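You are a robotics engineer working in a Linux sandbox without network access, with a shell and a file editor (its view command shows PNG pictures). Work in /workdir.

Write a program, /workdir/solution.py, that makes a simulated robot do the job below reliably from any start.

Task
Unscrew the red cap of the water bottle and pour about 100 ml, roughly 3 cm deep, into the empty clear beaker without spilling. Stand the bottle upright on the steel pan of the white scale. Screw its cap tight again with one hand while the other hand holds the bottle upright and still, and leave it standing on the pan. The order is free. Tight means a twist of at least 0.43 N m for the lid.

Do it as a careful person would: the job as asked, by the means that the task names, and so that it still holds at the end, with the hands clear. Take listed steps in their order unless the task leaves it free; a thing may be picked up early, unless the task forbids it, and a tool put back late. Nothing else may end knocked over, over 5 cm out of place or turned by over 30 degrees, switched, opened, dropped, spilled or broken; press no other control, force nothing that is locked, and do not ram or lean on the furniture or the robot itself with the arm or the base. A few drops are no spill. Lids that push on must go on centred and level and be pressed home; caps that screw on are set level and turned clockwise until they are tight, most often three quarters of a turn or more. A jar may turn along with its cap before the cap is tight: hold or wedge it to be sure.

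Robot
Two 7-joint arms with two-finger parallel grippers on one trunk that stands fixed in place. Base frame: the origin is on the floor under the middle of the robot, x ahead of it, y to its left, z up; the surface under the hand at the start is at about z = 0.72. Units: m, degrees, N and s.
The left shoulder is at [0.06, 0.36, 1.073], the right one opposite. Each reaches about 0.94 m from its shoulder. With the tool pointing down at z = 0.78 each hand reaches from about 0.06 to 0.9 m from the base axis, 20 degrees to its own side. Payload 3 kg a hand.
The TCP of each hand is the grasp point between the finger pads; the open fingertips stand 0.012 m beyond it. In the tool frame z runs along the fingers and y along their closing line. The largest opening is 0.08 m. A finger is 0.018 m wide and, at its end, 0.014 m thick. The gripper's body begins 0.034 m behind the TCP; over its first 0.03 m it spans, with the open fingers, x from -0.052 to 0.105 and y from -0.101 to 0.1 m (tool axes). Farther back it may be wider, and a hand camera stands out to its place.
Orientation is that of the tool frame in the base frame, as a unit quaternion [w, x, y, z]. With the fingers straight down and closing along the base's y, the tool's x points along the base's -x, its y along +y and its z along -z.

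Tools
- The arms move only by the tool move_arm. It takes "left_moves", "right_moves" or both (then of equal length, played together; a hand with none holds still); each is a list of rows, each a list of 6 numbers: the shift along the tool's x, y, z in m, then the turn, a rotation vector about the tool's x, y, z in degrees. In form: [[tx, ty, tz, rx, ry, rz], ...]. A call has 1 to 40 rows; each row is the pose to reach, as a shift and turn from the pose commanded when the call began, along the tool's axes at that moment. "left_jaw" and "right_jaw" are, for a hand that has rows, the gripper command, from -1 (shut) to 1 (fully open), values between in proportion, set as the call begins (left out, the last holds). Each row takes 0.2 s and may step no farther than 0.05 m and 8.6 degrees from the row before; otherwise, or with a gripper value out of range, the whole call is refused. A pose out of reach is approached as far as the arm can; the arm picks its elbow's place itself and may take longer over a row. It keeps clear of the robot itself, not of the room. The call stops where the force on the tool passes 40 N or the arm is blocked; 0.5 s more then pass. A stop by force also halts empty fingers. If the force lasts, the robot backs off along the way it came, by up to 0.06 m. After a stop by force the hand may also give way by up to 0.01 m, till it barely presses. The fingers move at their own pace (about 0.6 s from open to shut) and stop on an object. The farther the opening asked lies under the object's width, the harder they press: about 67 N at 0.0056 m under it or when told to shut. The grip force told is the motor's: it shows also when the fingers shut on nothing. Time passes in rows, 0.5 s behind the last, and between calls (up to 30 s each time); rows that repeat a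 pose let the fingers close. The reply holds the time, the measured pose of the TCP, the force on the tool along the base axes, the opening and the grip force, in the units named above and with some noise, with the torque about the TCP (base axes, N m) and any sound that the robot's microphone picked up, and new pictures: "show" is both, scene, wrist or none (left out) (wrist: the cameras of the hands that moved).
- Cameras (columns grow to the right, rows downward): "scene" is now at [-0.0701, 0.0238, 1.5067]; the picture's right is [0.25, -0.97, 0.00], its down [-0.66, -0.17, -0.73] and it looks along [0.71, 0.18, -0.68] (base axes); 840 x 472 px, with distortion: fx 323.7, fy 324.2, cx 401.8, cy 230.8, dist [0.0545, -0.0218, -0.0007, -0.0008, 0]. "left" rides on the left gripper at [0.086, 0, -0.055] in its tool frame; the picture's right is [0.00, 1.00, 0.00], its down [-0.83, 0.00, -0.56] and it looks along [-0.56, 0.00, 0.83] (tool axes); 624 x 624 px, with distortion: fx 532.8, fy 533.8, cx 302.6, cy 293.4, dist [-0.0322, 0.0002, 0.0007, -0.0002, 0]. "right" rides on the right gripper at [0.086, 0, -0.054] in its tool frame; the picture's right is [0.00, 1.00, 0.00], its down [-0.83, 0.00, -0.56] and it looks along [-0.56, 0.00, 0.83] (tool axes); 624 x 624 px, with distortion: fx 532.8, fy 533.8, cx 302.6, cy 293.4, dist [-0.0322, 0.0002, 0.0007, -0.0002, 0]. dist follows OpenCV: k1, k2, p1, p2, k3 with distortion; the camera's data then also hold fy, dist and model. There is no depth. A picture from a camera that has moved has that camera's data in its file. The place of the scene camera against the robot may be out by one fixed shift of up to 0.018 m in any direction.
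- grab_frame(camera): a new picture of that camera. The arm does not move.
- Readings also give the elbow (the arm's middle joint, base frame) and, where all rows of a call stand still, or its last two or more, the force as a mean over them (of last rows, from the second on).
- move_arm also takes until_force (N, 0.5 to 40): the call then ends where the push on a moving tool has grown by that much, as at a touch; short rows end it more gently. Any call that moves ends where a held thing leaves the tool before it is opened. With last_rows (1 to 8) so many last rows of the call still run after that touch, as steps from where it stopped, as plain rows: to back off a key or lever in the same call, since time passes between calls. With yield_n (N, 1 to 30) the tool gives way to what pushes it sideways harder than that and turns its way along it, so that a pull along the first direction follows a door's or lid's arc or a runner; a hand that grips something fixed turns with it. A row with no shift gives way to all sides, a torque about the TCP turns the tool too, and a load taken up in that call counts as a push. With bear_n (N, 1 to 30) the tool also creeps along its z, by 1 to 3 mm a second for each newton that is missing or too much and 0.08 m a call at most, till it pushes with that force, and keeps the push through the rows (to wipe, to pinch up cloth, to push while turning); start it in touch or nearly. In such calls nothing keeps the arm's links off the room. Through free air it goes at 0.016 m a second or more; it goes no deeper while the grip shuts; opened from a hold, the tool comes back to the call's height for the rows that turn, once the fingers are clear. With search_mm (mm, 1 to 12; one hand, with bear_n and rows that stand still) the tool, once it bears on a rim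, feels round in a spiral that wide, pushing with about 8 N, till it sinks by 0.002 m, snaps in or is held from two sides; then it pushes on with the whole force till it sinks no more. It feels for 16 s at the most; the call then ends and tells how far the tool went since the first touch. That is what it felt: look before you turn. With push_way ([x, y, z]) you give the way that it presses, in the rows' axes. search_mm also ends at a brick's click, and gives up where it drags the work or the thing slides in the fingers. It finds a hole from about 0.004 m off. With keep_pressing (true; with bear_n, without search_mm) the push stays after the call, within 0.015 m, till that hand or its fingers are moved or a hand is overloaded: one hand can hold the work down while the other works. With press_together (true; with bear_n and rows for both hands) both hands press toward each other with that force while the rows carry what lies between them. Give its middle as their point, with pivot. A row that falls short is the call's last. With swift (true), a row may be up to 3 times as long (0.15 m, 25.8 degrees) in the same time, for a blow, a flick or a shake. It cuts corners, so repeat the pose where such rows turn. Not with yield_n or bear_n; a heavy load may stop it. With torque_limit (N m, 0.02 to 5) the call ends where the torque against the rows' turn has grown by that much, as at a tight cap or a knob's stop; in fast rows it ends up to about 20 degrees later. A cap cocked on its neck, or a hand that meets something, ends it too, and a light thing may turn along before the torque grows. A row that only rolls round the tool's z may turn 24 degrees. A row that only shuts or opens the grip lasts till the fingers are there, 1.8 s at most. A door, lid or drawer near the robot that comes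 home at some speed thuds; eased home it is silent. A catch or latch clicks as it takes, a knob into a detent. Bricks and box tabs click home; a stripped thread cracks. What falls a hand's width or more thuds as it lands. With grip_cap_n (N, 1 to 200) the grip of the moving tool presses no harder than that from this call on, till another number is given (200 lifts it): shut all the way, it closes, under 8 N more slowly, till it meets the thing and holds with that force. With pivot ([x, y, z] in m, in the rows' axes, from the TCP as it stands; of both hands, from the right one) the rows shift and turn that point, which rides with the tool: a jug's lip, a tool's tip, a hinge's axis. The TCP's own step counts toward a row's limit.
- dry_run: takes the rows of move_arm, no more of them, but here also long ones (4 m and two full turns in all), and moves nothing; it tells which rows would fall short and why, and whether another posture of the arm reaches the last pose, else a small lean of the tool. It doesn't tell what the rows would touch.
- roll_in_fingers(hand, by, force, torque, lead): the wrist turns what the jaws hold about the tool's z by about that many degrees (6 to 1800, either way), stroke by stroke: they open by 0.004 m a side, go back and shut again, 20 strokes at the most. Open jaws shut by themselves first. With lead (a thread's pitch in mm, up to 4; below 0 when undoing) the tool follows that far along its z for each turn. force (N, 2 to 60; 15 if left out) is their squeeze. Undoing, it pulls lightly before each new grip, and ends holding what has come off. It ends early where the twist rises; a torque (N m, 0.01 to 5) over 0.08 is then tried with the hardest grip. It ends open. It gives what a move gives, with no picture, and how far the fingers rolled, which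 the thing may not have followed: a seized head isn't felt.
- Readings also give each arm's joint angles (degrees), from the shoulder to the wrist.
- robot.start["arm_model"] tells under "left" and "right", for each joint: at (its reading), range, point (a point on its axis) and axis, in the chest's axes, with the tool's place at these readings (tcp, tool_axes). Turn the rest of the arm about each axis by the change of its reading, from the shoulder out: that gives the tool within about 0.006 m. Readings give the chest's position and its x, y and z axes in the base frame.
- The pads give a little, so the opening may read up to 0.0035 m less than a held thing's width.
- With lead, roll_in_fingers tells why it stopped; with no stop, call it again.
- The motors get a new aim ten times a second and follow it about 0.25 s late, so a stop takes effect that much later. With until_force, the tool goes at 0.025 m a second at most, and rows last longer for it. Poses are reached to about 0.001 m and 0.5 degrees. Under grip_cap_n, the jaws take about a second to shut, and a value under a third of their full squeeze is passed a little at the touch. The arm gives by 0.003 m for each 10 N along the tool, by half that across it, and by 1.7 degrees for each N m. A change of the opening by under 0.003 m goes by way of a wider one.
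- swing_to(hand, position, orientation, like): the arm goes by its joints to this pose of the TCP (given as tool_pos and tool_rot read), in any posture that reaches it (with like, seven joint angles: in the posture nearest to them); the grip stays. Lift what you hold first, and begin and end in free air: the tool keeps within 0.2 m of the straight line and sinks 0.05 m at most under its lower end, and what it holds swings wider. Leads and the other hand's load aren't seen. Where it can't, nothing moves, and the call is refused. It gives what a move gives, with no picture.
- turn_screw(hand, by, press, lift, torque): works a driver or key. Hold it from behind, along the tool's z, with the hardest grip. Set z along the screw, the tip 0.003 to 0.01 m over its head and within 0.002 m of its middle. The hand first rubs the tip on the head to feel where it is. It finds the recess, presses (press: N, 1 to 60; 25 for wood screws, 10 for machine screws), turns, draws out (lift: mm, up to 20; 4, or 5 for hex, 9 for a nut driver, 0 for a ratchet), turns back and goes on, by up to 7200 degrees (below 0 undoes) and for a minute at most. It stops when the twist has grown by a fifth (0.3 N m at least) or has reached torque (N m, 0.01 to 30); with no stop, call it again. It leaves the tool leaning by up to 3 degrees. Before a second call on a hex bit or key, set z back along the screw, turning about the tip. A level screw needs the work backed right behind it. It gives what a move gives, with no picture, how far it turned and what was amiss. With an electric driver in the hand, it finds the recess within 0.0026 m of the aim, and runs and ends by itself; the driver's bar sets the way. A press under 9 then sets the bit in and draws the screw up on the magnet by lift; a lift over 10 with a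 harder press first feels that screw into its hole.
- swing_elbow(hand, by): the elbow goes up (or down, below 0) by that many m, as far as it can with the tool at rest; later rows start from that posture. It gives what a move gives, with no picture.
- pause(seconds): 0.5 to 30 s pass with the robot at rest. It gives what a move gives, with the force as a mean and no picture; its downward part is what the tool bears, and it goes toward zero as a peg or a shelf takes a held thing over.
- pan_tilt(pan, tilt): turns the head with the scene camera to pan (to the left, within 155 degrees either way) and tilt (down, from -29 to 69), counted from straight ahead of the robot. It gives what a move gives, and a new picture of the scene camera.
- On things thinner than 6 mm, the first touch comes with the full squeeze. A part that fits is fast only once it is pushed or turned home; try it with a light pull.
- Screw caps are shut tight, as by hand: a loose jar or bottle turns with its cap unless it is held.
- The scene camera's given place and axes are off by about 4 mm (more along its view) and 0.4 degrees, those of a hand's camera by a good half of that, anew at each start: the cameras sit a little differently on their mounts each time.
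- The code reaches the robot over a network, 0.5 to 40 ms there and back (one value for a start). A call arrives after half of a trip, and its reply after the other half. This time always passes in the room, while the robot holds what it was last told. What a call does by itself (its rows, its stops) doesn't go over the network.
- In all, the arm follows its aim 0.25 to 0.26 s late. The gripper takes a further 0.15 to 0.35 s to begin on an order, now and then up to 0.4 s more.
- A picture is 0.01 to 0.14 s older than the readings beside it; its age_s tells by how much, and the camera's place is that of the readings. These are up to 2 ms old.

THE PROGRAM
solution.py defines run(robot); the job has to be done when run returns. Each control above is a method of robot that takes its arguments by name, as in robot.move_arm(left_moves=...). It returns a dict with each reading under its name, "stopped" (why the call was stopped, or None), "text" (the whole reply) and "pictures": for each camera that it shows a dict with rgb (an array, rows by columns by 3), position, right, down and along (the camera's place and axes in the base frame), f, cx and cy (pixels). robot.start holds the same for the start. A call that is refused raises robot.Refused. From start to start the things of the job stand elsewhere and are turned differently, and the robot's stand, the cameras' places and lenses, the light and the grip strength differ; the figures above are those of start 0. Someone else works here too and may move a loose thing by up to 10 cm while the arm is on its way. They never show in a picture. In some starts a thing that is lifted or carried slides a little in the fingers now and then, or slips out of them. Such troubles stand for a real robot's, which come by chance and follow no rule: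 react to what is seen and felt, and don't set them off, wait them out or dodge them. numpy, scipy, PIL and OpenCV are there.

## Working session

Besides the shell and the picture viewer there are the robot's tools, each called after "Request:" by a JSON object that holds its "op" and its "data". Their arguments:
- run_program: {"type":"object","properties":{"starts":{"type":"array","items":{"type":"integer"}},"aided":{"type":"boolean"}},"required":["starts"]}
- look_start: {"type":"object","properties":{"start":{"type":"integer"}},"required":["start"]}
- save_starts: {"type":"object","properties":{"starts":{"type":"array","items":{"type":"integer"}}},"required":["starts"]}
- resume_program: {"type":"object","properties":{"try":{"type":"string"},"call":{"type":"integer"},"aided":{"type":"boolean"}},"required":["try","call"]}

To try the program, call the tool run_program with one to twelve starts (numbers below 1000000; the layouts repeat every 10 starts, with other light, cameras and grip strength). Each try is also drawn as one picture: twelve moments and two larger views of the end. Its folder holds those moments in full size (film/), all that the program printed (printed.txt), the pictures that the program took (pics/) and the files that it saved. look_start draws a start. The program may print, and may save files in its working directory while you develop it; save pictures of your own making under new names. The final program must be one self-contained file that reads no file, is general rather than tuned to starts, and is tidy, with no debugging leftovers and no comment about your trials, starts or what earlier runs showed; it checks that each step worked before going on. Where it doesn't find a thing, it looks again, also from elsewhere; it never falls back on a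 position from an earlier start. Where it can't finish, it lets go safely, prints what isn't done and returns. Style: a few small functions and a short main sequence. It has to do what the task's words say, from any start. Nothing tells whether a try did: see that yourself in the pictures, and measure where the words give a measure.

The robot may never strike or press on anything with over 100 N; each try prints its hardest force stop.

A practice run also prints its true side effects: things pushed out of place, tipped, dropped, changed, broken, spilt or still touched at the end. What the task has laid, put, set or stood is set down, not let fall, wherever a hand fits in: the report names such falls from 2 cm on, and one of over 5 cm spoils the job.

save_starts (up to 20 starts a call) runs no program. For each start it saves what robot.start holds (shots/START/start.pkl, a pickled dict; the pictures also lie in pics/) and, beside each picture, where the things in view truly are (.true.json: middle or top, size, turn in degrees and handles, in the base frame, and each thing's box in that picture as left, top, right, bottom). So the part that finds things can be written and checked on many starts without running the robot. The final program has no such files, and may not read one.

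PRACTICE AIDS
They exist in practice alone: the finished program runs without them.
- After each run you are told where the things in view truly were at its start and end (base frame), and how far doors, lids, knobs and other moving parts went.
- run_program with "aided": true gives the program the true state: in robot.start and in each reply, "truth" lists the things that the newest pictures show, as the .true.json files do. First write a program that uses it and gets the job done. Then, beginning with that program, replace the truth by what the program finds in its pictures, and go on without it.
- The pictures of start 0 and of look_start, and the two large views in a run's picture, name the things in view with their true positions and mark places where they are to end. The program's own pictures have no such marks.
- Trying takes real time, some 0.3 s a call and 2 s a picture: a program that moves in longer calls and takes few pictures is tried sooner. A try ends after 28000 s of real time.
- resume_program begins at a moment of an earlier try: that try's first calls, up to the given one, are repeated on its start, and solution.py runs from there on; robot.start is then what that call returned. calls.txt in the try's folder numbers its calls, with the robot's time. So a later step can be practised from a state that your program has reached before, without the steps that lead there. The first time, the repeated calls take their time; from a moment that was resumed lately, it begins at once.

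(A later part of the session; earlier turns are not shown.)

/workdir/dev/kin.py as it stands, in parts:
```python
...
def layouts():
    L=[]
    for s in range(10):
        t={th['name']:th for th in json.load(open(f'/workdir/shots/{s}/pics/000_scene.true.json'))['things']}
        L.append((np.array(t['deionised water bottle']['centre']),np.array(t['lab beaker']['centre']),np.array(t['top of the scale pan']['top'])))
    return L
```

View /tmp/m.png

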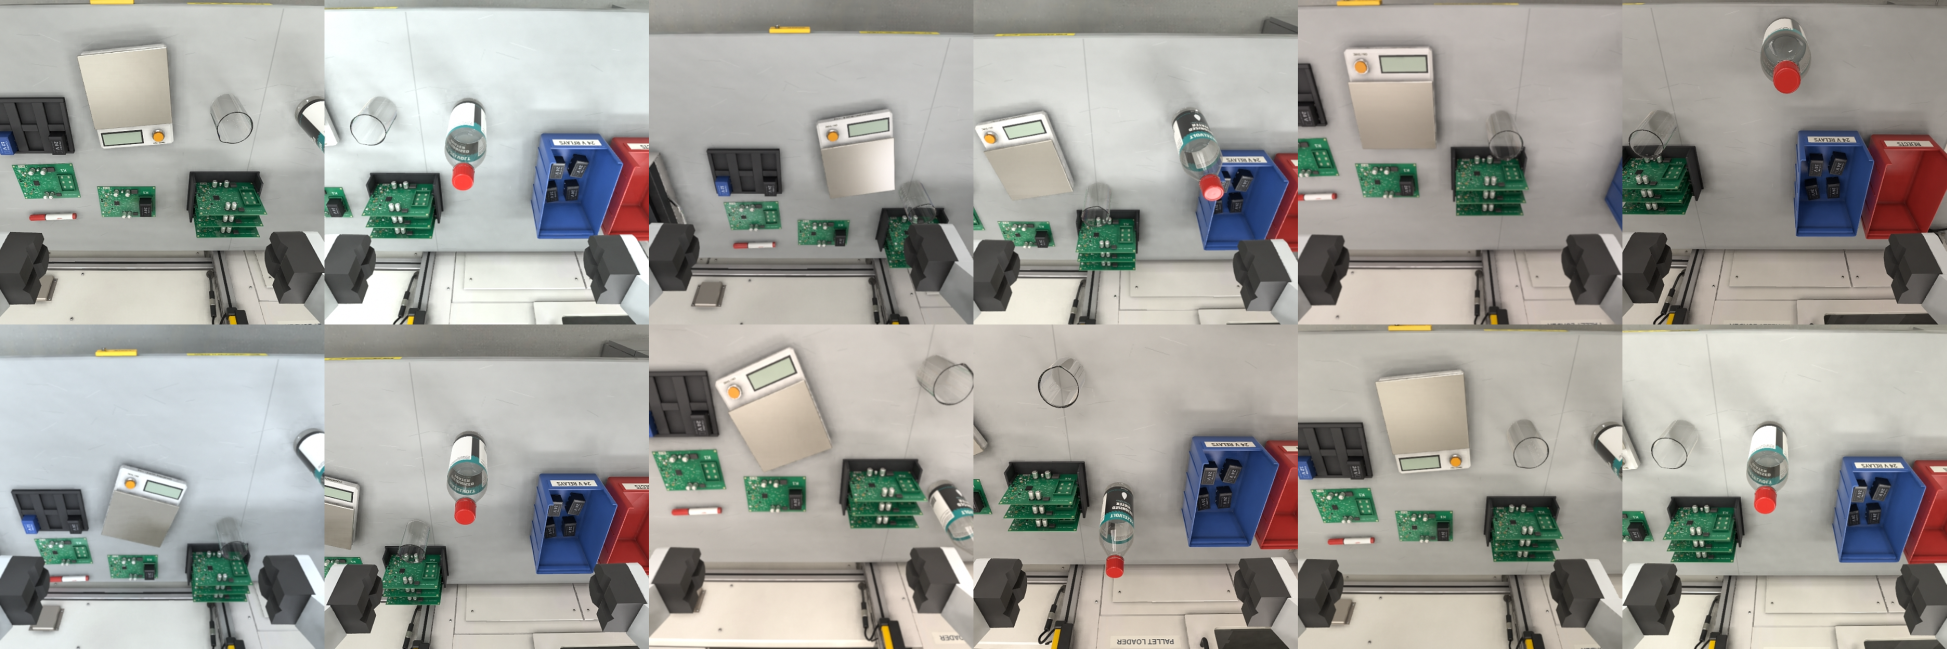

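```bash
cd /workdir/dev; cat > p_head.py <<'E'
"""Open the water bottle, pour 100 ml into the beaker, close it and stand it on the scale.

The left hand holds the bottle by its body and pours by weight; the right hand works the cap
and watches the pour.
"""
import cv2
import numpy as np
from scipy import ndimage
from scipy.optimize import least_squares
from scipy.spatial.transform import Rotation

UP = np.array([0.0, 0.0, 1.0])
BENCH = 0.72
SHOULDER = {"left": np.array([0.06, 0.36, 1.073]), "right": np.array([0.06, -0.36, 1.073])}
CAMERA = np.array([0.086, 0.0, -0.055])

# Sizes in m; heights count from the foot of each thing. Red parts are (radius, height) circles.
BOTTLE_RADIUS, MOUTH_HEIGHT, MOUTH_RADIUS = 0.038, 0.243, 0.013
RING = [(0.0165, 0.2195), (0.0165, 0.2235)]
CAP = [(0.0172, 0.2245), (0.0172, 0.2435), (0.0150, 0.2460)]
RIM_HEIGHT, RIM_RADIUS = 0.094, 0.0345
PAN_HEIGHT, CLUTTER_HEIGHT = 0.040, 0.135
BUTTON = np.array([0.0526, -0.110])
DISPLAY = np.array([-0.026, -0.110])


class Trouble(Exception):
    """A step did not work out."""


# ---------------------------------------------------------------- geometry

def turn(axis, degrees):
    return Rotation.from_rotvec(np.radians(degrees) * np.asarray(axis, float)).as_matrix()


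def toward(heading):
    return turn(UP, heading)[:, 0]


def bearing(vector):
    return np.degrees(np.arctan2(vector[..., 1], vector[..., 0]))


def apart(a, b):
    """Distance on the level."""
    return np.linalg.norm((a - b)[..., :2], axis=-1)


def at_height(point, z):
    return np.array([point[0], point[1], z])


def from_above(heading):
    """Fingers down, the camera looking toward the heading."""
    return turn(UP, heading) @ np.diag([-1.0, 1.0, -1.0])


def from_the_side(heading):
    """Fingers level and toward the heading, the camera on top."""
    return np.column_stack([UP, toward(heading - 90), toward(heading)])


def circles(profile):
    """Points on the (radius, height) circles of a round thing that stands at the origin."""
    angle = np.radians(np.arange(0, 360, 6))
    return np.vstack([np.column_stack([r * np.cos(angle), r * np.sin(angle), h + 0 * angle])
                      for r, h in profile])

E
cat > p_see.py <<'E'

# ---------------------------------------------------------------- seeing

def project(picture, points):
    """Pixels of points in the base frame; far outside the picture for those out of view."""
    local = (points - picture["position"]) @ np.column_stack(
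        [picture["right"], picture["down"], picture["along"]])
    x, y = np.moveaxis(local[..., :2] / np.maximum(local[..., 2:], 1e-3), -1, 0)
    k1, k2, p1, p2, k3 = picture["dist"]
    r2 = np.minimum(x * x + y * y, 2.5)
    gain = 1 + r2 * (k1 + r2 * (k2 + r2 * k3))
    u = x * gain + 2 * p1 * x * y + p2 * (r2 + 2 * x * x)
    v = y * gain + 2 * p2 * x * y + p1 * (r2 + 2 * y * y)
    return np.stack([picture["f"] * u + picture["cx"], picture["fy"] * v + picture["cy"]], -1)


def unproject(picture, pixel, z):
    """The point at height z that a pixel shows."""
    ray = (picture["along"] + picture["right"] * (pixel[0] - picture["cx"]) / picture["f"]
           + picture["down"] * (pixel[1] - picture["cy"]) / picture["fy"])
    return picture["position"] + ray * (z - picture["position"][2]) / min(ray[2], -0.05)


def level_grid(low, high, step, z):
    x, y = np.meshgrid(np.arange(low[0], high[0], step), np.arange(low[1], high[1], step),
                       indexing="ij")
    return np.stack([x, y, np.full_like(x, z)], -1)


def colours_at(picture, points):
    """The picture's colours on a 2-d array of points, and which of the points it covers."""
    u, v = np.moveaxis(project(picture, points).astype(np.float32), -1, 0)
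    rows, columns = picture["rgb"].shape[:2]
    colours = cv2.remap(picture["rgb"].astype(np.float32) + 4, u.clip(0, columns - 1),
                        v.clip(0, rows - 1), cv2.INTER_LINEAR, borderMode=cv2.BORDER_REPLICATE)
    return colours, (u > 1) & (u < columns - 2) & (v > 1) & (v < rows - 2)


def blobs(mask, least):
    """Convex outlines of the patches of a mask."""
    outlines = cv2.findContours(mask.astype(np.uint8), cv2.RETR_EXTERNAL, cv2.CHAIN_APPROX_NONE)[0]
    hulls = [cv2.convexHull(outline) for outline in outlines]
    return [hull[:, 0].astype(float) for hull in hulls if cv2.contourArea(hull) >= least]


def red_mask(picture):
    red, green, blue = np.moveaxis(cv2.GaussianBlur(picture["rgb"], (3, 3), 0).astype(float), -1, 0)
    return (red > 1.55 * np.maximum(green, blue) + 8) & (green < blue + 0.2 * red)


def fit_outline(picture, outline, shape, count):
    """Parameters for which the points shape(parameters) fill an outline, and the misfit in m."""
    ways = circles([(1, 0)])[::2, :2].T
    seen = (outline @ ways).max(0) + 0.5
    scale = np.linalg.norm(shape(np.zeros(count)).mean(0) - picture["position"]) / picture["f"]
    fit = least_squares(lambda p: (project(picture, shape(p / 1000)) @ ways).max(0) - seen,
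                        np.zeros(count), loss="soft_l1", diff_step=None, x_scale=1.0)
    return fit.x / 1000, scale * np.sqrt(np.mean(fit.fun ** 2))


def find_red(picture, profile, floor=BENCH):
    """Feet of the upright bottles that would show this red part, the best fit first."""
    model, found = circles(profile), []
    for outline in blobs(red_mask(picture), 40):
        guess = at_height(unproject(picture, outline.mean(0), floor + model[:, 2].mean()), floor)
        shift, misfit = fit_outline(picture, outline, lambda p: model + guess + [*p, 0], 2)
        if misfit < 0.0022:
            found.append((misfit, guess + [*shift, 0]))
    return [foot for _, foot in sorted(found, key=lambda pair: pair[0])]


def rim_scores(picture, grid):
    """For each place of a level grid, how much of a thin dark circle of the rim's size is there."""
    step = grid[1, 0, 0] - grid[0, 0, 0]
    colours, covered = colours_at(picture, grid)
    light = np.log(colours.mean(-1))
    disc = cv2.getStructuringElement(cv2.MORPH_ELLIPSE, (2 * round(0.003 / step) + 1,) * 2)
    line = np.minimum(cv2.morphologyEx(light, cv2.MORPH_BLACKHAT, disc) / 0.3, 1) * covered
    offsets = np.arange(-round(0.05 / step), round(0.05 / step) + 1) * step
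    off_rim = np.hypot(*np.meshgrid(offsets, offsets)) - RIM_RADIUS
    on = np.exp(-(off_rim / 0.0012) ** 2)
    beside = 1.0 * ((abs(off_rim) > 0.004) & (abs(off_rim) < 0.011))
    return cv2.filter2D(line, -1, on / on.sum() - 1.5 * beside / beside.sum(),
                        borderType=cv2.BORDER_CONSTANT)


def find_beaker(pictures, low, high, step):
    """The beaker's foot within a box, or None."""
    grid = level_grid(low, high, step, BENCH + RIM_HEIGHT)
    score = np.max([rim_scores(picture, grid) for picture in pictures], axis=0)
    best = np.unravel_index(score.argmax(), score.shape)
    return at_height(grid[best], BENCH) if score[best] > 0.2 else None


def display_scores(picture, button, yaws):
    """For each yaw of the scale about its button, how well a pale, dark-framed display fits."""
    def lightness(half):
        along, ones = np.linspace(-1, 1, 12), np.ones(12)
        edge = np.vstack([np.column_stack([along, side * ones])[:, ::flip]
                          for side in (-1, 1) for flip in (-1, 1)])
        local = np.column_stack([DISPLAY - BUTTON + edge * half, np.zeros(len(edge))])
        points = np.array([button + local @ turn(UP, yaw).T for yaw in yaws])
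        return np.log(colours_at(picture, points)[0].mean(-1))
    inside, frame, outside = (lightness(np.array([0.0375, 0.0155]) + d) for d in (-0.006, 0, 0.005))
    return np.clip(np.minimum(inside, outside) - frame, -0.3, 0.6).mean(1)


def find_scale(pictures):
    """The middle of the pan and the scale's yaw, from its orange button and display; or None."""
    best, found, yaws = 0.25, None, np.arange(0, 360, 1.0)
    for picture in pictures:
        hue, saturation, value = cv2.split(cv2.cvtColor(picture["rgb"], cv2.COLOR_RGB2HSV))
        for outline in blobs((hue > 7) & (hue < 29) & (saturation > 110) & (value > 90), 25):
            edge = np.array([unproject(picture, p, BENCH + PAN_HEIGHT + 0.002) for p in outline])
            button = (edge.min(0) + edge.max(0)) / 2
            if not 0.007 < apart(edge, button).mean() < 0.017:
                continue
            scores = display_scores(picture, button - 0.003 * UP, yaws)
            if scores.max() > best:
                best, yaw = scores.max(), yaws[scores.argmax()]
                pan = button - turn(UP, yaw) @ [*BUTTON, 0]
                found = at_height(pan, BENCH + PAN_HEIGHT), yaw
    return found


def bare_bench(picture, grid):
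    """Which places of a level grid show the plain grey bench top."""
    colours, covered = colours_at(picture, grid)
    colours = np.log(cv2.GaussianBlur(colours, (3, 3), 0))
    light = colours.mean(-1)
    tint = colours - light[..., None]
    smooth = covered & (cv2.morphologyEx(light, cv2.MORPH_GRADIENT, np.ones((3, 3))) < 0.09)
    grey = smooth & (abs(tint).max(-1) < 0.15)
    if not grey.any():
        return grey
    usual_light, usual_tint = np.median(light[grey]), np.median(tint[grey], axis=0)
    return grey & (abs(light - usual_light) < 0.4) & (abs(tint - usual_tint).max(-1) < 0.035)

E
cat > t1.py <<'E'
exec(open('p_head.py').read()+open('p_see.py').read())
import pickle,json,time,sys
np.set_printoptions(precision=1,suppress=True)
from kin import layouts
L=layouts(); ims=[]
for s in range(12):
    pics,_=pickle.load(open(f'../data/survey{s}.pkl','rb')); B,K,P=L[s%10]
    t=time.time(); o=[]
    for p in pics: o.append([((f-B)[:2]*1000) for f in find_red(p,RING+CAP)])
    g=level_grid((.25,-.5),(1,.6),.0015,BENCH+RIM_HEIGHT); rs=[]
    for p in pics:
        sc=rim_scores(p,g); n=apart(g,K)<0.02; rs.append((round(float(sc[n].max()),2),round(float(sc[~n].max()),2)))
    sc=[find_scale([p]) for p in pics]
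    print(s,*[' '.join(map(str,x))+'|' for x in o],rs,*[None if x is None else (x[0]-P)[:2]*1000 for x in sc],round(time.time()-t,1))
    g=level_grid((.15,-.55),(1.1,.7),.004,BENCH)
    if s in (0,2,6,9):
        ims.append(np.vstack([np.hstack([colours_at(p,g)[0]*colours_at(p,g)[1][...,None]*(1-.6*bare_bench(p,g)[...,None]*np.array([1,0,1]))])[::-1,::-1] for p in pics[1:]]))
cv2.imwrite('/tmp/m.png',cv2.resize(np.hstack(ims)[:,:,::-1].clip(0,255).astype(np.uint8),None,fx=1.4,fy=1.4))
p=pickle.load(open(f'../data/survey9.pkl','rb'))[0][2]
gg=level_grid((-.11,-.16),(.11,.1),.0005,0)@turn(UP,-68).T+L[9][2]-0.002*UP
cv2.imwrite('/tmp/n.png',colours_at(p,gg)[0][:,:,::-1])
E
python3 t1.py
```

```text
0 [-11.9  -1.1]| [ 1.6 -1.7]| | [(0.45, 0.33), (0.73, 0.27), (0.74, 0.24)] None None [-3.5 -2.1] 1.2
1 [-11.2  -2.5]| [-2.2  3. ]| | [(0.61, 0.27), (0.81, 0.17), (0.76, 0.29)] [-6.4  4.3] None None 0.7
2 [-7.8  3.4]| [ 0.8 -0.1]| | [(0.11, 0.26), (0.15, 0.18), (0.15, 0.21)] None None None 0.7
3 [-14.7  10.7]| [-2.2 -2.1]| | [(0.5, 0.57), (0.76, 0.31), (0.75, 0.15)] None None [-6.3  3.4] 0.8
4 [-7.4  8.1]| [0.2 2.4]| | [(0.53, 0.18), (0.35, 0.21), (0.82, 0.2)] None None [-2.2  1.1] 0.7
5 [-13.4  -0.3]| | [-2.3 -2.3]| [(0.32, 0.25), (0.78, 0.32), (0.66, 0.18)] None None [-3.9 -3.5] 0.6
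6 [-17.3  -7.1]| [-3.  -2.5]| | [(0.24, 0.37), (0.36, 0.16), (0.38, 0.2)] [-22.6   8.5] None None 0.6
7 [-16.3   4.9]| [-1.9  1.6]| | [(0.51, 0.28), (0.74, 0.21), (0.75, 0.15)] None None [ 0.7 -2.2] 0.7
8 [-24.4  -0.2]| [ 2.4 -0.5]| | [(0.04, 0.27), (0.13, 0.31), (0.11, 0.27)] None None None 0.7
9 [-10.7 -22. ]| [ 0.4 -2.2]| | [(0.73, 0.65), (0.78, 0.2), (0.7, 0.21)] [-11.9 -14.7] None [-6.7  5. ] 0.7
10 [-1.3  1.2]| [2.1 4.8]| | [(0.48, 0.34), (0.73, 0.28), (0.78, 0.26)] None None [ 0.8 -4.3] 0.8
11 [-18.5   5.1]| [-4.1  1.7]| | [(0.25, 0.28), (0.78, 0.24), (0.73, 0.3)] None None None 0.6[ WARN:0@10.544] global loadsave.cpp:1063 imwrite_ Unsupported depth image for selected encoder is fallbacked to CV_8U.
```

View /tmp/m.png

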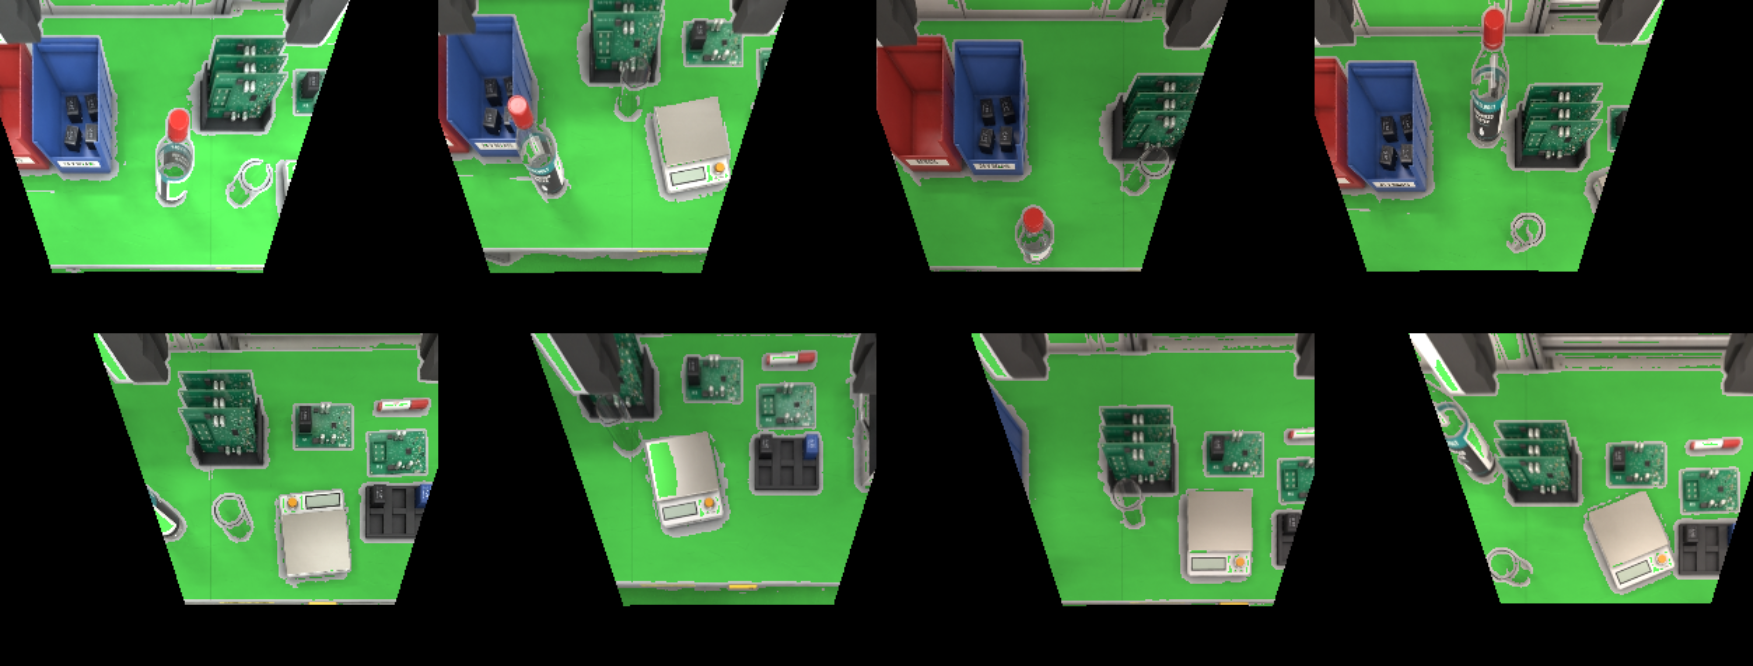

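View /tmp/n.png

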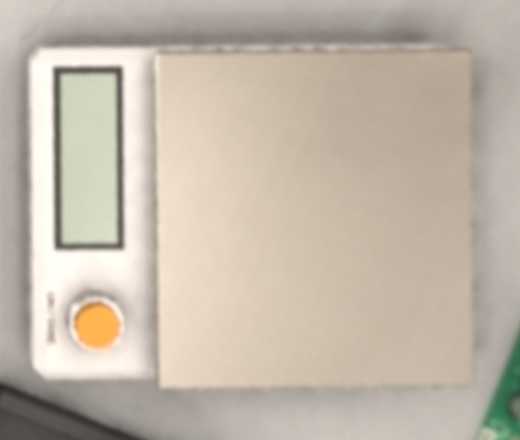

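```bash
cd /workdir; ls -la . dev data; cat dev/p_head.py; cat dev/p_see.py
```

```text
.:
total 36
drwxr-xr-x  8 agent agent 4096 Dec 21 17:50 .
drwxr-xr-x 22 root  root  4096 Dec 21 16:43 ..
drwxr-xr-x  2 agent agent 4096 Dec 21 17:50 data
drwxr-xr-x  2 agent agent 4096 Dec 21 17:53 dev
drwxr-xr-x  2 agent agent 4096 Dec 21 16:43 pics
drwxr-xr-x 24 agent agent 4096 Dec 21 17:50 runs
drwxr-xr-x 22 agent agent 4096 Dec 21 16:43 shots
-rw-r--r--  1 agent agent 3501 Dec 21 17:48 solution.py
drwxr-xr-x  3 agent agent 4096 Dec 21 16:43 start0

data:
total 41384
drwxr-xr-x 2 agent agent    4096 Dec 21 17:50 .
drwxr-xr-x 8 agent agent    4096 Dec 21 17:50 ..
-rw-r--r-- 1 agent agent 3527785 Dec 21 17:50 survey0.pkl
-rw-r--r-- 1 agent agent 3527785 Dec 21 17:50 survey1.pkl
-rw-r--r-- 1 agent agent 3527785 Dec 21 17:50 survey10.pkl
-rw-r--r-- 1 agent agent 3527785 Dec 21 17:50 survey11.pkl
-rw-r--r-- 1 agent agent 3527785 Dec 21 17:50 survey2.pkl
-rw-r--r-- 1 agent agent 3527785 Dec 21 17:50 survey3.pkl
-rw-r--r-- 1 agent agent 3527785 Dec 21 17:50 survey4.pkl
-rw-r--r-- 1 agent agent 3527785 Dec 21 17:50 survey5.pkl
-rw-r--r-- 1 agent agent 3527785 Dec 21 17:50 survey6.pkl
-rw-r--r-- 1 agent agent 3527785 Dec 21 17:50 survey7.pkl
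-rw-r--r-- 1 agent agent 3527785 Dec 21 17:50 survey8.pkl
-rw-r--r-- 1 agent agent 3527668 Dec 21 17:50 survey9.pkl

dev:
total 64
drwxr-xr-x 2 agent agent 4096 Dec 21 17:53 .
drwxr-xr-x 8 agent agent 4096 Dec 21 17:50 ..
-rw-r--r-- 1 agent agent 1120 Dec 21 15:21 e1.py
-rw-r--r-- 1 agent agent 1143 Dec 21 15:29 e2.py
-rw-r--r-- 1 agent agent 1444 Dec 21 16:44 e3.py
-rw-r--r-- 1 agent agent  579 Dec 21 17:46 e4.py
-rw-r--r-- 1 agent agent  359 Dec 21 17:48 e5.py
-rw-r--r-- 1 agent agent  752 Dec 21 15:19 k1.py
-rw-r--r-- 1 agent agent  978 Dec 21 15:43 k2.py
-rw-r--r-- 1 agent agent 2086 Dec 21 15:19 kin.py
-rw-r--r-- 1 agent agent 3142 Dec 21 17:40 lib.py
-rw-r--r-- 1 agent agent  476 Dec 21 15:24 mont.py
-rw-r--r-- 1 agent agent 2150 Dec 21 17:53 p_head.py
-rw-r--r-- 1 agent agent 7054 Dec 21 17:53 p_see.py
-rw-r--r-- 1 agent agent 1289 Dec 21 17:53 t1.py
"""Open the water bottle, pour 100 ml into the beaker, close it and stand it on the scale.

The left hand holds the bottle by its body and pours by weight; the right hand works the cap
and watches the pour.
"""
import cv2
import numpy as np
from scipy import ndimage
from scipy.optimize import least_squares
from scipy.spatial.transform import Rotation

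UP = np.array([0.0, 0.0, 1.0])
BENCH = 0.72
SHOULDER = {"left": np.array([0.06, 0.36, 1.073]), "right": np.array([0.06, -0.36, 1.073])}
CAMERA = np.array([0.086, 0.0, -0.055])

# Sizes in m; heights count from the foot of each thing. Red parts are (radius, height) circles.
BOTTLE_RADIUS, MOUTH_HEIGHT, MOUTH_RADIUS = 0.038, 0.243, 0.013
RING = [(0.0165, 0.2195), (0.0165, 0.2235)]
CAP = [(0.0172, 0.2245), (0.0172, 0.2435), (0.0150, 0.2460)]
RIM_HEIGHT, RIM_RADIUS = 0.094, 0.0345
PAN_HEIGHT, CLUTTER_HEIGHT = 0.040, 0.135
BUTTON = np.array([0.0526, -0.110])
DISPLAY = np.array([-0.026, -0.110])


class Trouble(Exception):
    """A step did not work out."""


# ---------------------------------------------------------------- geometry

def turn(axis, degrees):
    return Rotation.from_rotvec(np.radians(degrees) * np.asarray(axis, float)).as_matrix()


def toward(heading):
    return turn(UP, heading)[:, 0]


def bearing(vector):
    return np.degrees(np.arctan2(vector[..., 1], vector[..., 0]))


def apart(a, b):
    """Distance on the level."""
    return np.linalg.norm((a - b)[..., :2], axis=-1)


def at_height(point, z):
    return np.array([point[0], point[1], z])


def from_above(heading):
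    """Fingers down, the camera looking toward the heading."""
    return turn(UP, heading) @ np.diag([-1.0, 1.0, -1.0])


def from_the_side(heading):
    """Fingers level and toward the heading, the camera on top."""
    return np.column_stack([UP, toward(heading - 90), toward(heading)])


def circles(profile):
    """Points on the (radius, height) circles of a round thing that stands at the origin."""
    angle = np.radians(np.arange(0, 360, 6))
    return np.vstack([np.column_stack([r * np.cos(angle), r * np.sin(angle), h + 0 * angle])
                      for r, h in profile])


# ---------------------------------------------------------------- seeing

def project(picture, points):
    """Pixels of points in the base frame; far outside the picture for those out of view."""
    local = (points - picture["position"]) @ np.column_stack(
        [picture["right"], picture["down"], picture["along"]])
    x, y = np.moveaxis(local[..., :2] / np.maximum(local[..., 2:], 1e-3), -1, 0)
    k1, k2, p1, p2, k3 = picture["dist"]
    r2 = np.minimum(x * x + y * y, 2.5)
    gain = 1 + r2 * (k1 + r2 * (k2 + r2 * k3))
    u = x * gain + 2 * p1 * x * y + p2 * (r2 + 2 * x * x)
    v = y * gain + 2 * p2 * x * y + p1 * (r2 + 2 * y * y)
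    return np.stack([picture["f"] * u + picture["cx"], picture["fy"] * v + picture["cy"]], -1)


def unproject(picture, pixel, z):
    """The point at height z that a pixel shows."""
    ray = (picture["along"] + picture["right"] * (pixel[0] - picture["cx"]) / picture["f"]
           + picture["down"] * (pixel[1] - picture["cy"]) / picture["fy"])
    return picture["position"] + ray * (z - picture["position"][2]) / min(ray[2], -0.05)


def level_grid(low, high, step, z):
    x, y = np.meshgrid(np.arange(low[0], high[0], step), np.arange(low[1], high[1], step),
                       indexing="ij")
    return np.stack([x, y, np.full_like(x, z)], -1)


def colours_at(picture, points):
    """The picture's colours on a 2-d array of points, and which of the points it covers."""
    u, v = np.moveaxis(project(picture, points).astype(np.float32), -1, 0)
    rows, columns = picture["rgb"].shape[:2]
    colours = cv2.remap(picture["rgb"].astype(np.float32) + 4, u.clip(0, columns - 1),
                        v.clip(0, rows - 1), cv2.INTER_LINEAR, borderMode=cv2.BORDER_REPLICATE)
    return colours, (u > 1) & (u < columns - 2) & (v > 1) & (v < rows - 2)


def blobs(mask, least):
    """Convex outlines of the patches of a mask."""
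    outlines = cv2.findContours(mask.astype(np.uint8), cv2.RETR_EXTERNAL, cv2.CHAIN_APPROX_NONE)[0]
    hulls = [cv2.convexHull(outline) for outline in outlines]
    return [hull[:, 0].astype(float) for hull in hulls if cv2.contourArea(hull) >= least]


def red_mask(picture):
    red, green, blue = np.moveaxis(cv2.GaussianBlur(picture["rgb"], (3, 3), 0).astype(float), -1, 0)
    return (red > 1.55 * np.maximum(green, blue) + 8) & (green < blue + 0.2 * red)


def fit_outline(picture, outline, shape, count):
    """Parameters for which the points shape(parameters) fill an outline, and the misfit in m."""
    ways = circles([(1, 0)])[::2, :2].T
    seen = (outline @ ways).max(0) + 0.5
    scale = np.linalg.norm(shape(np.zeros(count)).mean(0) - picture["position"]) / picture["f"]
    fit = least_squares(lambda p: (project(picture, shape(p / 1000)) @ ways).max(0) - seen,
                        np.zeros(count), loss="soft_l1", diff_step=None, x_scale=1.0)
    return fit.x / 1000, scale * np.sqrt(np.mean(fit.fun ** 2))


def find_red(picture, profile, floor=BENCH):
    """Feet of the upright bottles that would show this red part, the best fit first."""
    model, found = circles(profile), []
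    for outline in blobs(red_mask(picture), 40):
        guess = at_height(unproject(picture, outline.mean(0), floor + model[:, 2].mean()), floor)
        shift, misfit = fit_outline(picture, outline, lambda p: model + guess + [*p, 0], 2)
        if misfit < 0.0022:
            found.append((misfit, guess + [*shift, 0]))
    return [foot for _, foot in sorted(found, key=lambda pair: pair[0])]


def rim_scores(picture, grid):
    """For each place of a level grid, how much of a thin dark circle of the rim's size is there."""
    step = grid[1, 0, 0] - grid[0, 0, 0]
    colours, covered = colours_at(picture, grid)
    light = np.log(colours.mean(-1))
    disc = cv2.getStructuringElement(cv2.MORPH_ELLIPSE, (2 * round(0.003 / step) + 1,) * 2)
    line = np.minimum(cv2.morphologyEx(light, cv2.MORPH_BLACKHAT, disc) / 0.3, 1) * covered
    offsets = np.arange(-round(0.05 / step), round(0.05 / step) + 1) * step
    off_rim = np.hypot(*np.meshgrid(offsets, offsets)) - RIM_RADIUS
    on = np.exp(-(off_rim / 0.0012) ** 2)
    beside = 1.0 * ((abs(off_rim) > 0.004) & (abs(off_rim) < 0.011))
    return cv2.filter2D(line, -1, on / on.sum() - 1.5 * beside / beside.sum(),
                        borderType=cv2.BORDER_CONSTANT)


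def find_beaker(pictures, low, high, step):
    """The beaker's foot within a box, or None."""
    grid = level_grid(low, high, step, BENCH + RIM_HEIGHT)
    score = np.max([rim_scores(picture, grid) for picture in pictures], axis=0)
    best = np.unravel_index(score.argmax(), score.shape)
    return at_height(grid[best], BENCH) if score[best] > 0.2 else None


def display_scores(picture, button, yaws):
    """For each yaw of the scale about its button, how well a pale, dark-framed display fits."""
    def lightness(half):
        along, ones = np.linspace(-1, 1, 12), np.ones(12)
        edge = np.vstack([np.column_stack([along, side * ones])[:, ::flip]
                          for side in (-1, 1) for flip in (-1, 1)])
        local = np.column_stack([DISPLAY - BUTTON + edge * half, np.zeros(len(edge))])
        points = np.array([button + local @ turn(UP, yaw).T for yaw in yaws])
        return np.log(colours_at(picture, points)[0].mean(-1))
    inside, frame, outside = (lightness(np.array([0.0375, 0.0155]) + d) for d in (-0.006, 0, 0.005))
    return np.clip(np.minimum(inside, outside) - frame, -0.3, 0.6).mean(1)


def find_scale(pictures):
    """The middle of the pan and the scale's yaw, from its orange button and display; or None."""
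    best, found, yaws = 0.25, None, np.arange(0, 360, 1.0)
    for picture in pictures:
        hue, saturation, value = cv2.split(cv2.cvtColor(picture["rgb"], cv2.COLOR_RGB2HSV))
        for outline in blobs((hue > 7) & (hue < 29) & (saturation > 110) & (value > 90), 25):
            edge = np.array([unproject(picture, p, BENCH + PAN_HEIGHT + 0.002) for p in outline])
            button = (edge.min(0) + edge.max(0)) / 2
            if not 0.007 < apart(edge, button).mean() < 0.017:
                continue
            scores = display_scores(picture, button - 0.003 * UP, yaws)
            if scores.max() > best:
                best, yaw = scores.max(), yaws[scores.argmax()]
                pan = button - turn(UP, yaw) @ [*BUTTON, 0]
                found = at_height(pan, BENCH + PAN_HEIGHT), yaw
    return found


def bare_bench(picture, grid):
    """Which places of a level grid show the plain grey bench top."""
    colours, covered = colours_at(picture, grid)
    colours = np.log(cv2.GaussianBlur(colours, (3, 3), 0))
    light = colours.mean(-1)
    tint = colours - light[..., None]
    smooth = covered & (cv2.morphologyEx(light, cv2.MORPH_GRADIENT, np.ones((3, 3))) < 0.09)
    grey = smooth & (abs(tint).max(-1) < 0.15)
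    if not grey.any():
        return grey
    usual_light, usual_tint = np.median(light[grey]), np.median(tint[grey], axis=0)
    return grey & (abs(light - usual_light) < 0.4) & (abs(tint - usual_tint).max(-1) < 0.035)
```

```bash
cd /workdir; cat dev/lib.py; cat dev/kin.py; cat dev/t1.py; cat solution.py | tail -40
```

```text
import numpy as np, cv2, pickle
from scipy.spatial.transform import Rotation as Rot
np.set_printoptions(precision=4,suppress=True,linewidth=200)
UP=np.array([0,0,1.])
def rot(axis,deg): return Rot.from_rotvec(np.radians(deg)*np.asarray(axis,float)).as_matrix()
def side(h,up=1):
    z=np.array([np.cos(np.radians(h)),np.sin(np.radians(h)),0]); x=np.array([0,0,up*1.])
    return np.c_[x,np.cross(z,x),z]
def down(yaw): return rot(UP,yaw)@np.diag([-1.,1,-1])
def quat(R): return np.roll(Rot.from_matrix(R).as_quat(),1).tolist()
class Bot:
    def __init__(s,robot): s.r=robot; s.now=robot.start; s.n=0
    def call(s,name,**k):
        s.now=getattr(s.r,name)(**k); s.n+=1
        return s.now
    def pose(s,h):
        return np.array(s.now[h+'_tool_pos']),Rot.from_quat(np.roll(s.now[h+'_tool_rot'],-1)).as_matrix()
    def rows(s,h,poses):
        p0,R0=s.pose(h)
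        return [np.r_[R0.T@(p-p0),np.degrees(Rot.from_matrix(R0.T@R).as_rotvec())].tolist() for p,R in poses]
    def go(s,h,p=None,R=None,step=0.03,turn=7,jaw=None,**k):
        p0,R0=s.pose(h); p=p0 if p is None else np.array(p); R=R0 if R is None else R
        rv=Rot.from_matrix(R0.T@R).as_rotvec()
        n=max(1,int(np.ceil(max(np.linalg.norm(p-p0)/step,np.degrees(np.linalg.norm(rv))/turn))))
        poses=[(p0+(p-p0)*t,R0@Rot.from_rotvec(rv*t).as_matrix()) for t in np.arange(1,n+1)/n]
        if jaw is not None: k[h+'_jaw']=jaw
        poses+=poses[-1:]*2
        for i in range(0,n,40):
            r=s.call('move_arm',**{h+'_moves':s.rows(h,poses[i:i+40])},**k)
            if r['stopped']: print('STOP',r['stopped']); break
        return r
    def fine(s,h,p,R,**k):
        s.go(h,p,R,**k)
        for i in range(4):
            q,Q=s.pose(h); e=np.linalg.norm(q-p); a=np.degrees(Rot.from_matrix(Q.T@R).magnitude())
            pass
            if e<0.0004 and a<0.25: break
            s.go(h,p,R)
    def jaw(s,h,v,**k): return s.call('move_arm',**{h+'_moves':[[0]*6],h+'_jaw':v},**k)
    def pic(s,c):
        r=s.r.grab_frame(camera=c); return r['pictures'][c]
    def show(s,h,tag=''):
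        r=s.now
        print(tag,'t',r['clock'],h,r[h+'_tool_pos'],'F',r.get(h+'_mean force',r[h+'_wrist_force']),'T',r[h+'_torque'],'w',r[h+'_gripper_width'],r[h+'_grip_force'],'q',r[h+'_joint angles'],'stop',r['stopped'])
def truth(r,name):
    t=r['truth']
    if isinstance(t,dict): t=t.get('things',t)
    for th in t:
        if th['name']==name: return th

def brief(r):
    return ' | '.join(l for l in r['text'].split('\n') if not l.startswith(('left_','right_','chest','head pan')))
def tr(b,names=('lid','deionised water bottle','lab beaker')):
    b.pic('scene'); r=b.call('pause',seconds=0.5)
    for th in r['truth']:
        if th['name'] in names: print('    ',{k:v for k,v in th.items() if k not in('size',)})
def lookat(target,h,elev,dist):
    R=rot(UP,h)@rot([0,1,0],-(90-elev-34.2))@np.diag([-1.,1,-1])
    cam=target-R@np.array([-0.562,0,0.827])*dist
    return cam-R@np.array([0.086,0,-0.055]),R
def path(b,h,poses,**k):
    r=b.call('move_arm',**{h+'_moves':b.rows(h,poses)},**k)
    if r['stopped']: print('STOP',r['stopped'])
    return r
import numpy as np, pickle, json
from scipy.spatial.transform import Rotation as Rot
def rot(axis,deg):
    return Rot.from_rotvec(np.radians(deg)*np.asarray(axis,float)).as_matrix()
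class Arm:
    def __init__(s,start,side):
        m=start['arm_model'][side]
        s.at=np.array(m['at']); s.lo,s.hi=np.array(m['range']).T
        c=np.array(start['chest position'])
        s.pt=np.array(m['point'])+c; s.ax=np.array(m['axis']); s.ax/=np.linalg.norm(s.ax,axis=1)[:,None]
        s.tcp=np.array(m['tcp'])+c; s.R=np.array(m['tool_axes']).T
    def fk(s,q):
        R=np.eye(3); t=np.zeros(3); P=[];A=[]
        Rs=Rot.from_rotvec(s.ax*np.radians(q-s.at)[:,None]).as_matrix()
        for i in range(7):
            P.append(R@s.pt[i]+t); A.append(R@s.ax[i])
            t=t+R@(s.pt[i]-Rs[i]@s.pt[i]); R=R@Rs[i]
        return R@s.tcp+t,R@s.R,np.array(P),np.array(A)
    def ik(s,p,R,q,it=60,center=0.0):
        q=np.array(q,float)
        for k in range(it):
            tp,tR,P,A=s.fk(q)
            e=np.r_[p-tp,0.3*Rot.from_matrix(R@tR.T).as_rotvec()]
            J=np.vstack([np.cross(A,tp-P).T,0.3*A.T])
            if np.linalg.norm(e)<2e-4 and (center==0 or k>it//2): break
            Ji=J.T@np.linalg.inv(J@J.T+1e-4*np.eye(6))
            dq=Ji@e
            if center and k<it*0.5:
                g=1/np.maximum(q-s.lo,3)**2-1/np.maximum(s.hi-q,3)**2
                dq+=(np.eye(7)-Ji@J)@np.clip(center*g,-.1,.1)
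            dq=np.degrees(dq); dq*=min(1,20/np.abs(dq).max())
            q=np.clip(q+dq,s.lo+1,s.hi-1)
        return q,np.linalg.norm(e)
    def margin(s,q): return np.minimum(q-s.lo,s.hi-q).min()
def side(h,up=1):
    z=np.array([np.cos(np.radians(h)),np.sin(np.radians(h)),0]); x=np.array([0,0,up*1.])
    return np.c_[x,np.cross(z,x),z]
def layouts():
    L=[]
    for s in range(10):
        t={th['name']:th for th in json.load(open(f'/workdir/shots/{s}/pics/000_scene.true.json'))['things']}
        L.append((np.array(t['deionised water bottle']['centre']),np.array(t['lab beaker']['centre']),np.array(t['top of the scale pan']['top'])))
    return L
exec(open('p_head.py').read()+open('p_see.py').read())
import pickle,json,time,sys
np.set_printoptions(precision=1,suppress=True)
from kin import layouts
L=layouts(); ims=[]
for s in range(12):
    pics,_=pickle.load(open(f'../data/survey{s}.pkl','rb')); B,K,P=L[s%10]
    t=time.time(); o=[]
    for p in pics: o.append([((f-B)[:2]*1000) for f in find_red(p,RING+CAP)])
    g=level_grid((.25,-.5),(1,.6),.0015,BENCH+RIM_HEIGHT); rs=[]
    for p in pics:
        sc=rim_scores(p,g); n=apart(g,K)<0.02; rs.append((round(float(sc[n].max()),2),round(float(sc[~n].max()),2)))
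    sc=[find_scale([p]) for p in pics]
    print(s,*[' '.join(map(str,x))+'|' for x in o],rs,*[None if x is None else (x[0]-P)[:2]*1000 for x in sc],round(time.time()-t,1))
    g=level_grid((.15,-.55),(1.1,.7),.004,BENCH)
    if s in (0,2,6,9):
        ims.append(np.vstack([np.hstack([colours_at(p,g)[0]*colours_at(p,g)[1][...,None]*(1-.6*bare_bench(p,g)[...,None]*np.array([1,0,1]))])[::-1,::-1] for p in pics[1:]]))
cv2.imwrite('/tmp/m.png',cv2.resize(np.hstack(ims)[:,:,::-1].clip(0,255).astype(np.uint8),None,fx=1.4,fy=1.4))
p=pickle.load(open(f'../data/survey9.pkl','rb'))[0][2]
gg=level_grid((-.11,-.16),(.11,.1),.0005,0)@turn(UP,-68).T+L[9][2]-0.002*UP
cv2.imwrite('/tmp/n.png',colours_at(p,gg)[0][:,:,::-1])
    def fine(s,h,p,R,**k):
        s.go(h,p,R,**k)
        for i in range(4):
            q,Q=s.pose(h); e=np.linalg.norm(q-p); a=np.degrees(Rot.from_matrix(Q.T@R).magnitude())
            pass
            if e<0.0004 and a<0.25: break
            s.go(h,p,R)
    def jaw(s,h,v,**k): return s.call('move_arm',**{h+'_moves':[[0]*6],h+'_jaw':v},**k)
    def pic(s,c):
        r=s.r.grab_frame(camera=c); return r['pictures'][c]
    def show(s,h,tag=''):
        r=s.now
        print(tag,'t',r['clock'],h,r[h+'_tool_pos'],'F',r.get(h+'_mean force',r[h+'_wrist_force']),'T',r[h+'_torque'],'w',r[h+'_gripper_width'],r[h+'_grip_force'],'q',r[h+'_joint angles'],'stop',r['stopped'])
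def truth(r,name):
    t=r['truth']
    if isinstance(t,dict): t=t.get('things',t)
    for th in t:
        if th['name']==name: return th

def brief(r):
    return ' | '.join(l for l in r['text'].split('\n') if not l.startswith(('left_','right_','chest','head pan')))
def tr(b,names=('lid','deionised water bottle','lab beaker')):
    b.pic('scene'); r=b.call('pause',seconds=0.5)
    for th in r['truth']:
        if th['name'] in names: print('    ',{k:v for k,v in th.items() if k not in('size',)})
def lookat(target,h,elev,dist):
    R=rot(UP,h)@rot([0,1,0],-(90-elev-34.2))@np.diag([-1.,1,-1])
    cam=target-R@np.array([-0.562,0,0.827])*dist
    return cam-R@np.array([0.086,0,-0.055]),R
def path(b,h,poses,**k):
    r=b.call('move_arm',**{h+'_moves':b.rows(h,poses)},**k)
    if r['stopped']: print('STOP',r['stopped'])
    return r
def run(robot):
    b=Bot(robot)
    b.go('left',[0.36,0.24,1.24],down(0),step=0.04); b.show('left')
    b.go('right',[0.36,-0.14,1.24],down(0),step=0.04); b.show('right')
    pics=[b.call('pan_tilt',pan=3,tilt=48)['pictures']['scene'],b.pic('left'),b.pic('right')]
    r=b.call('pause',seconds=0.5)
    pickle.dump((pics,r['truth']),open('survey.pkl','wb'))
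```

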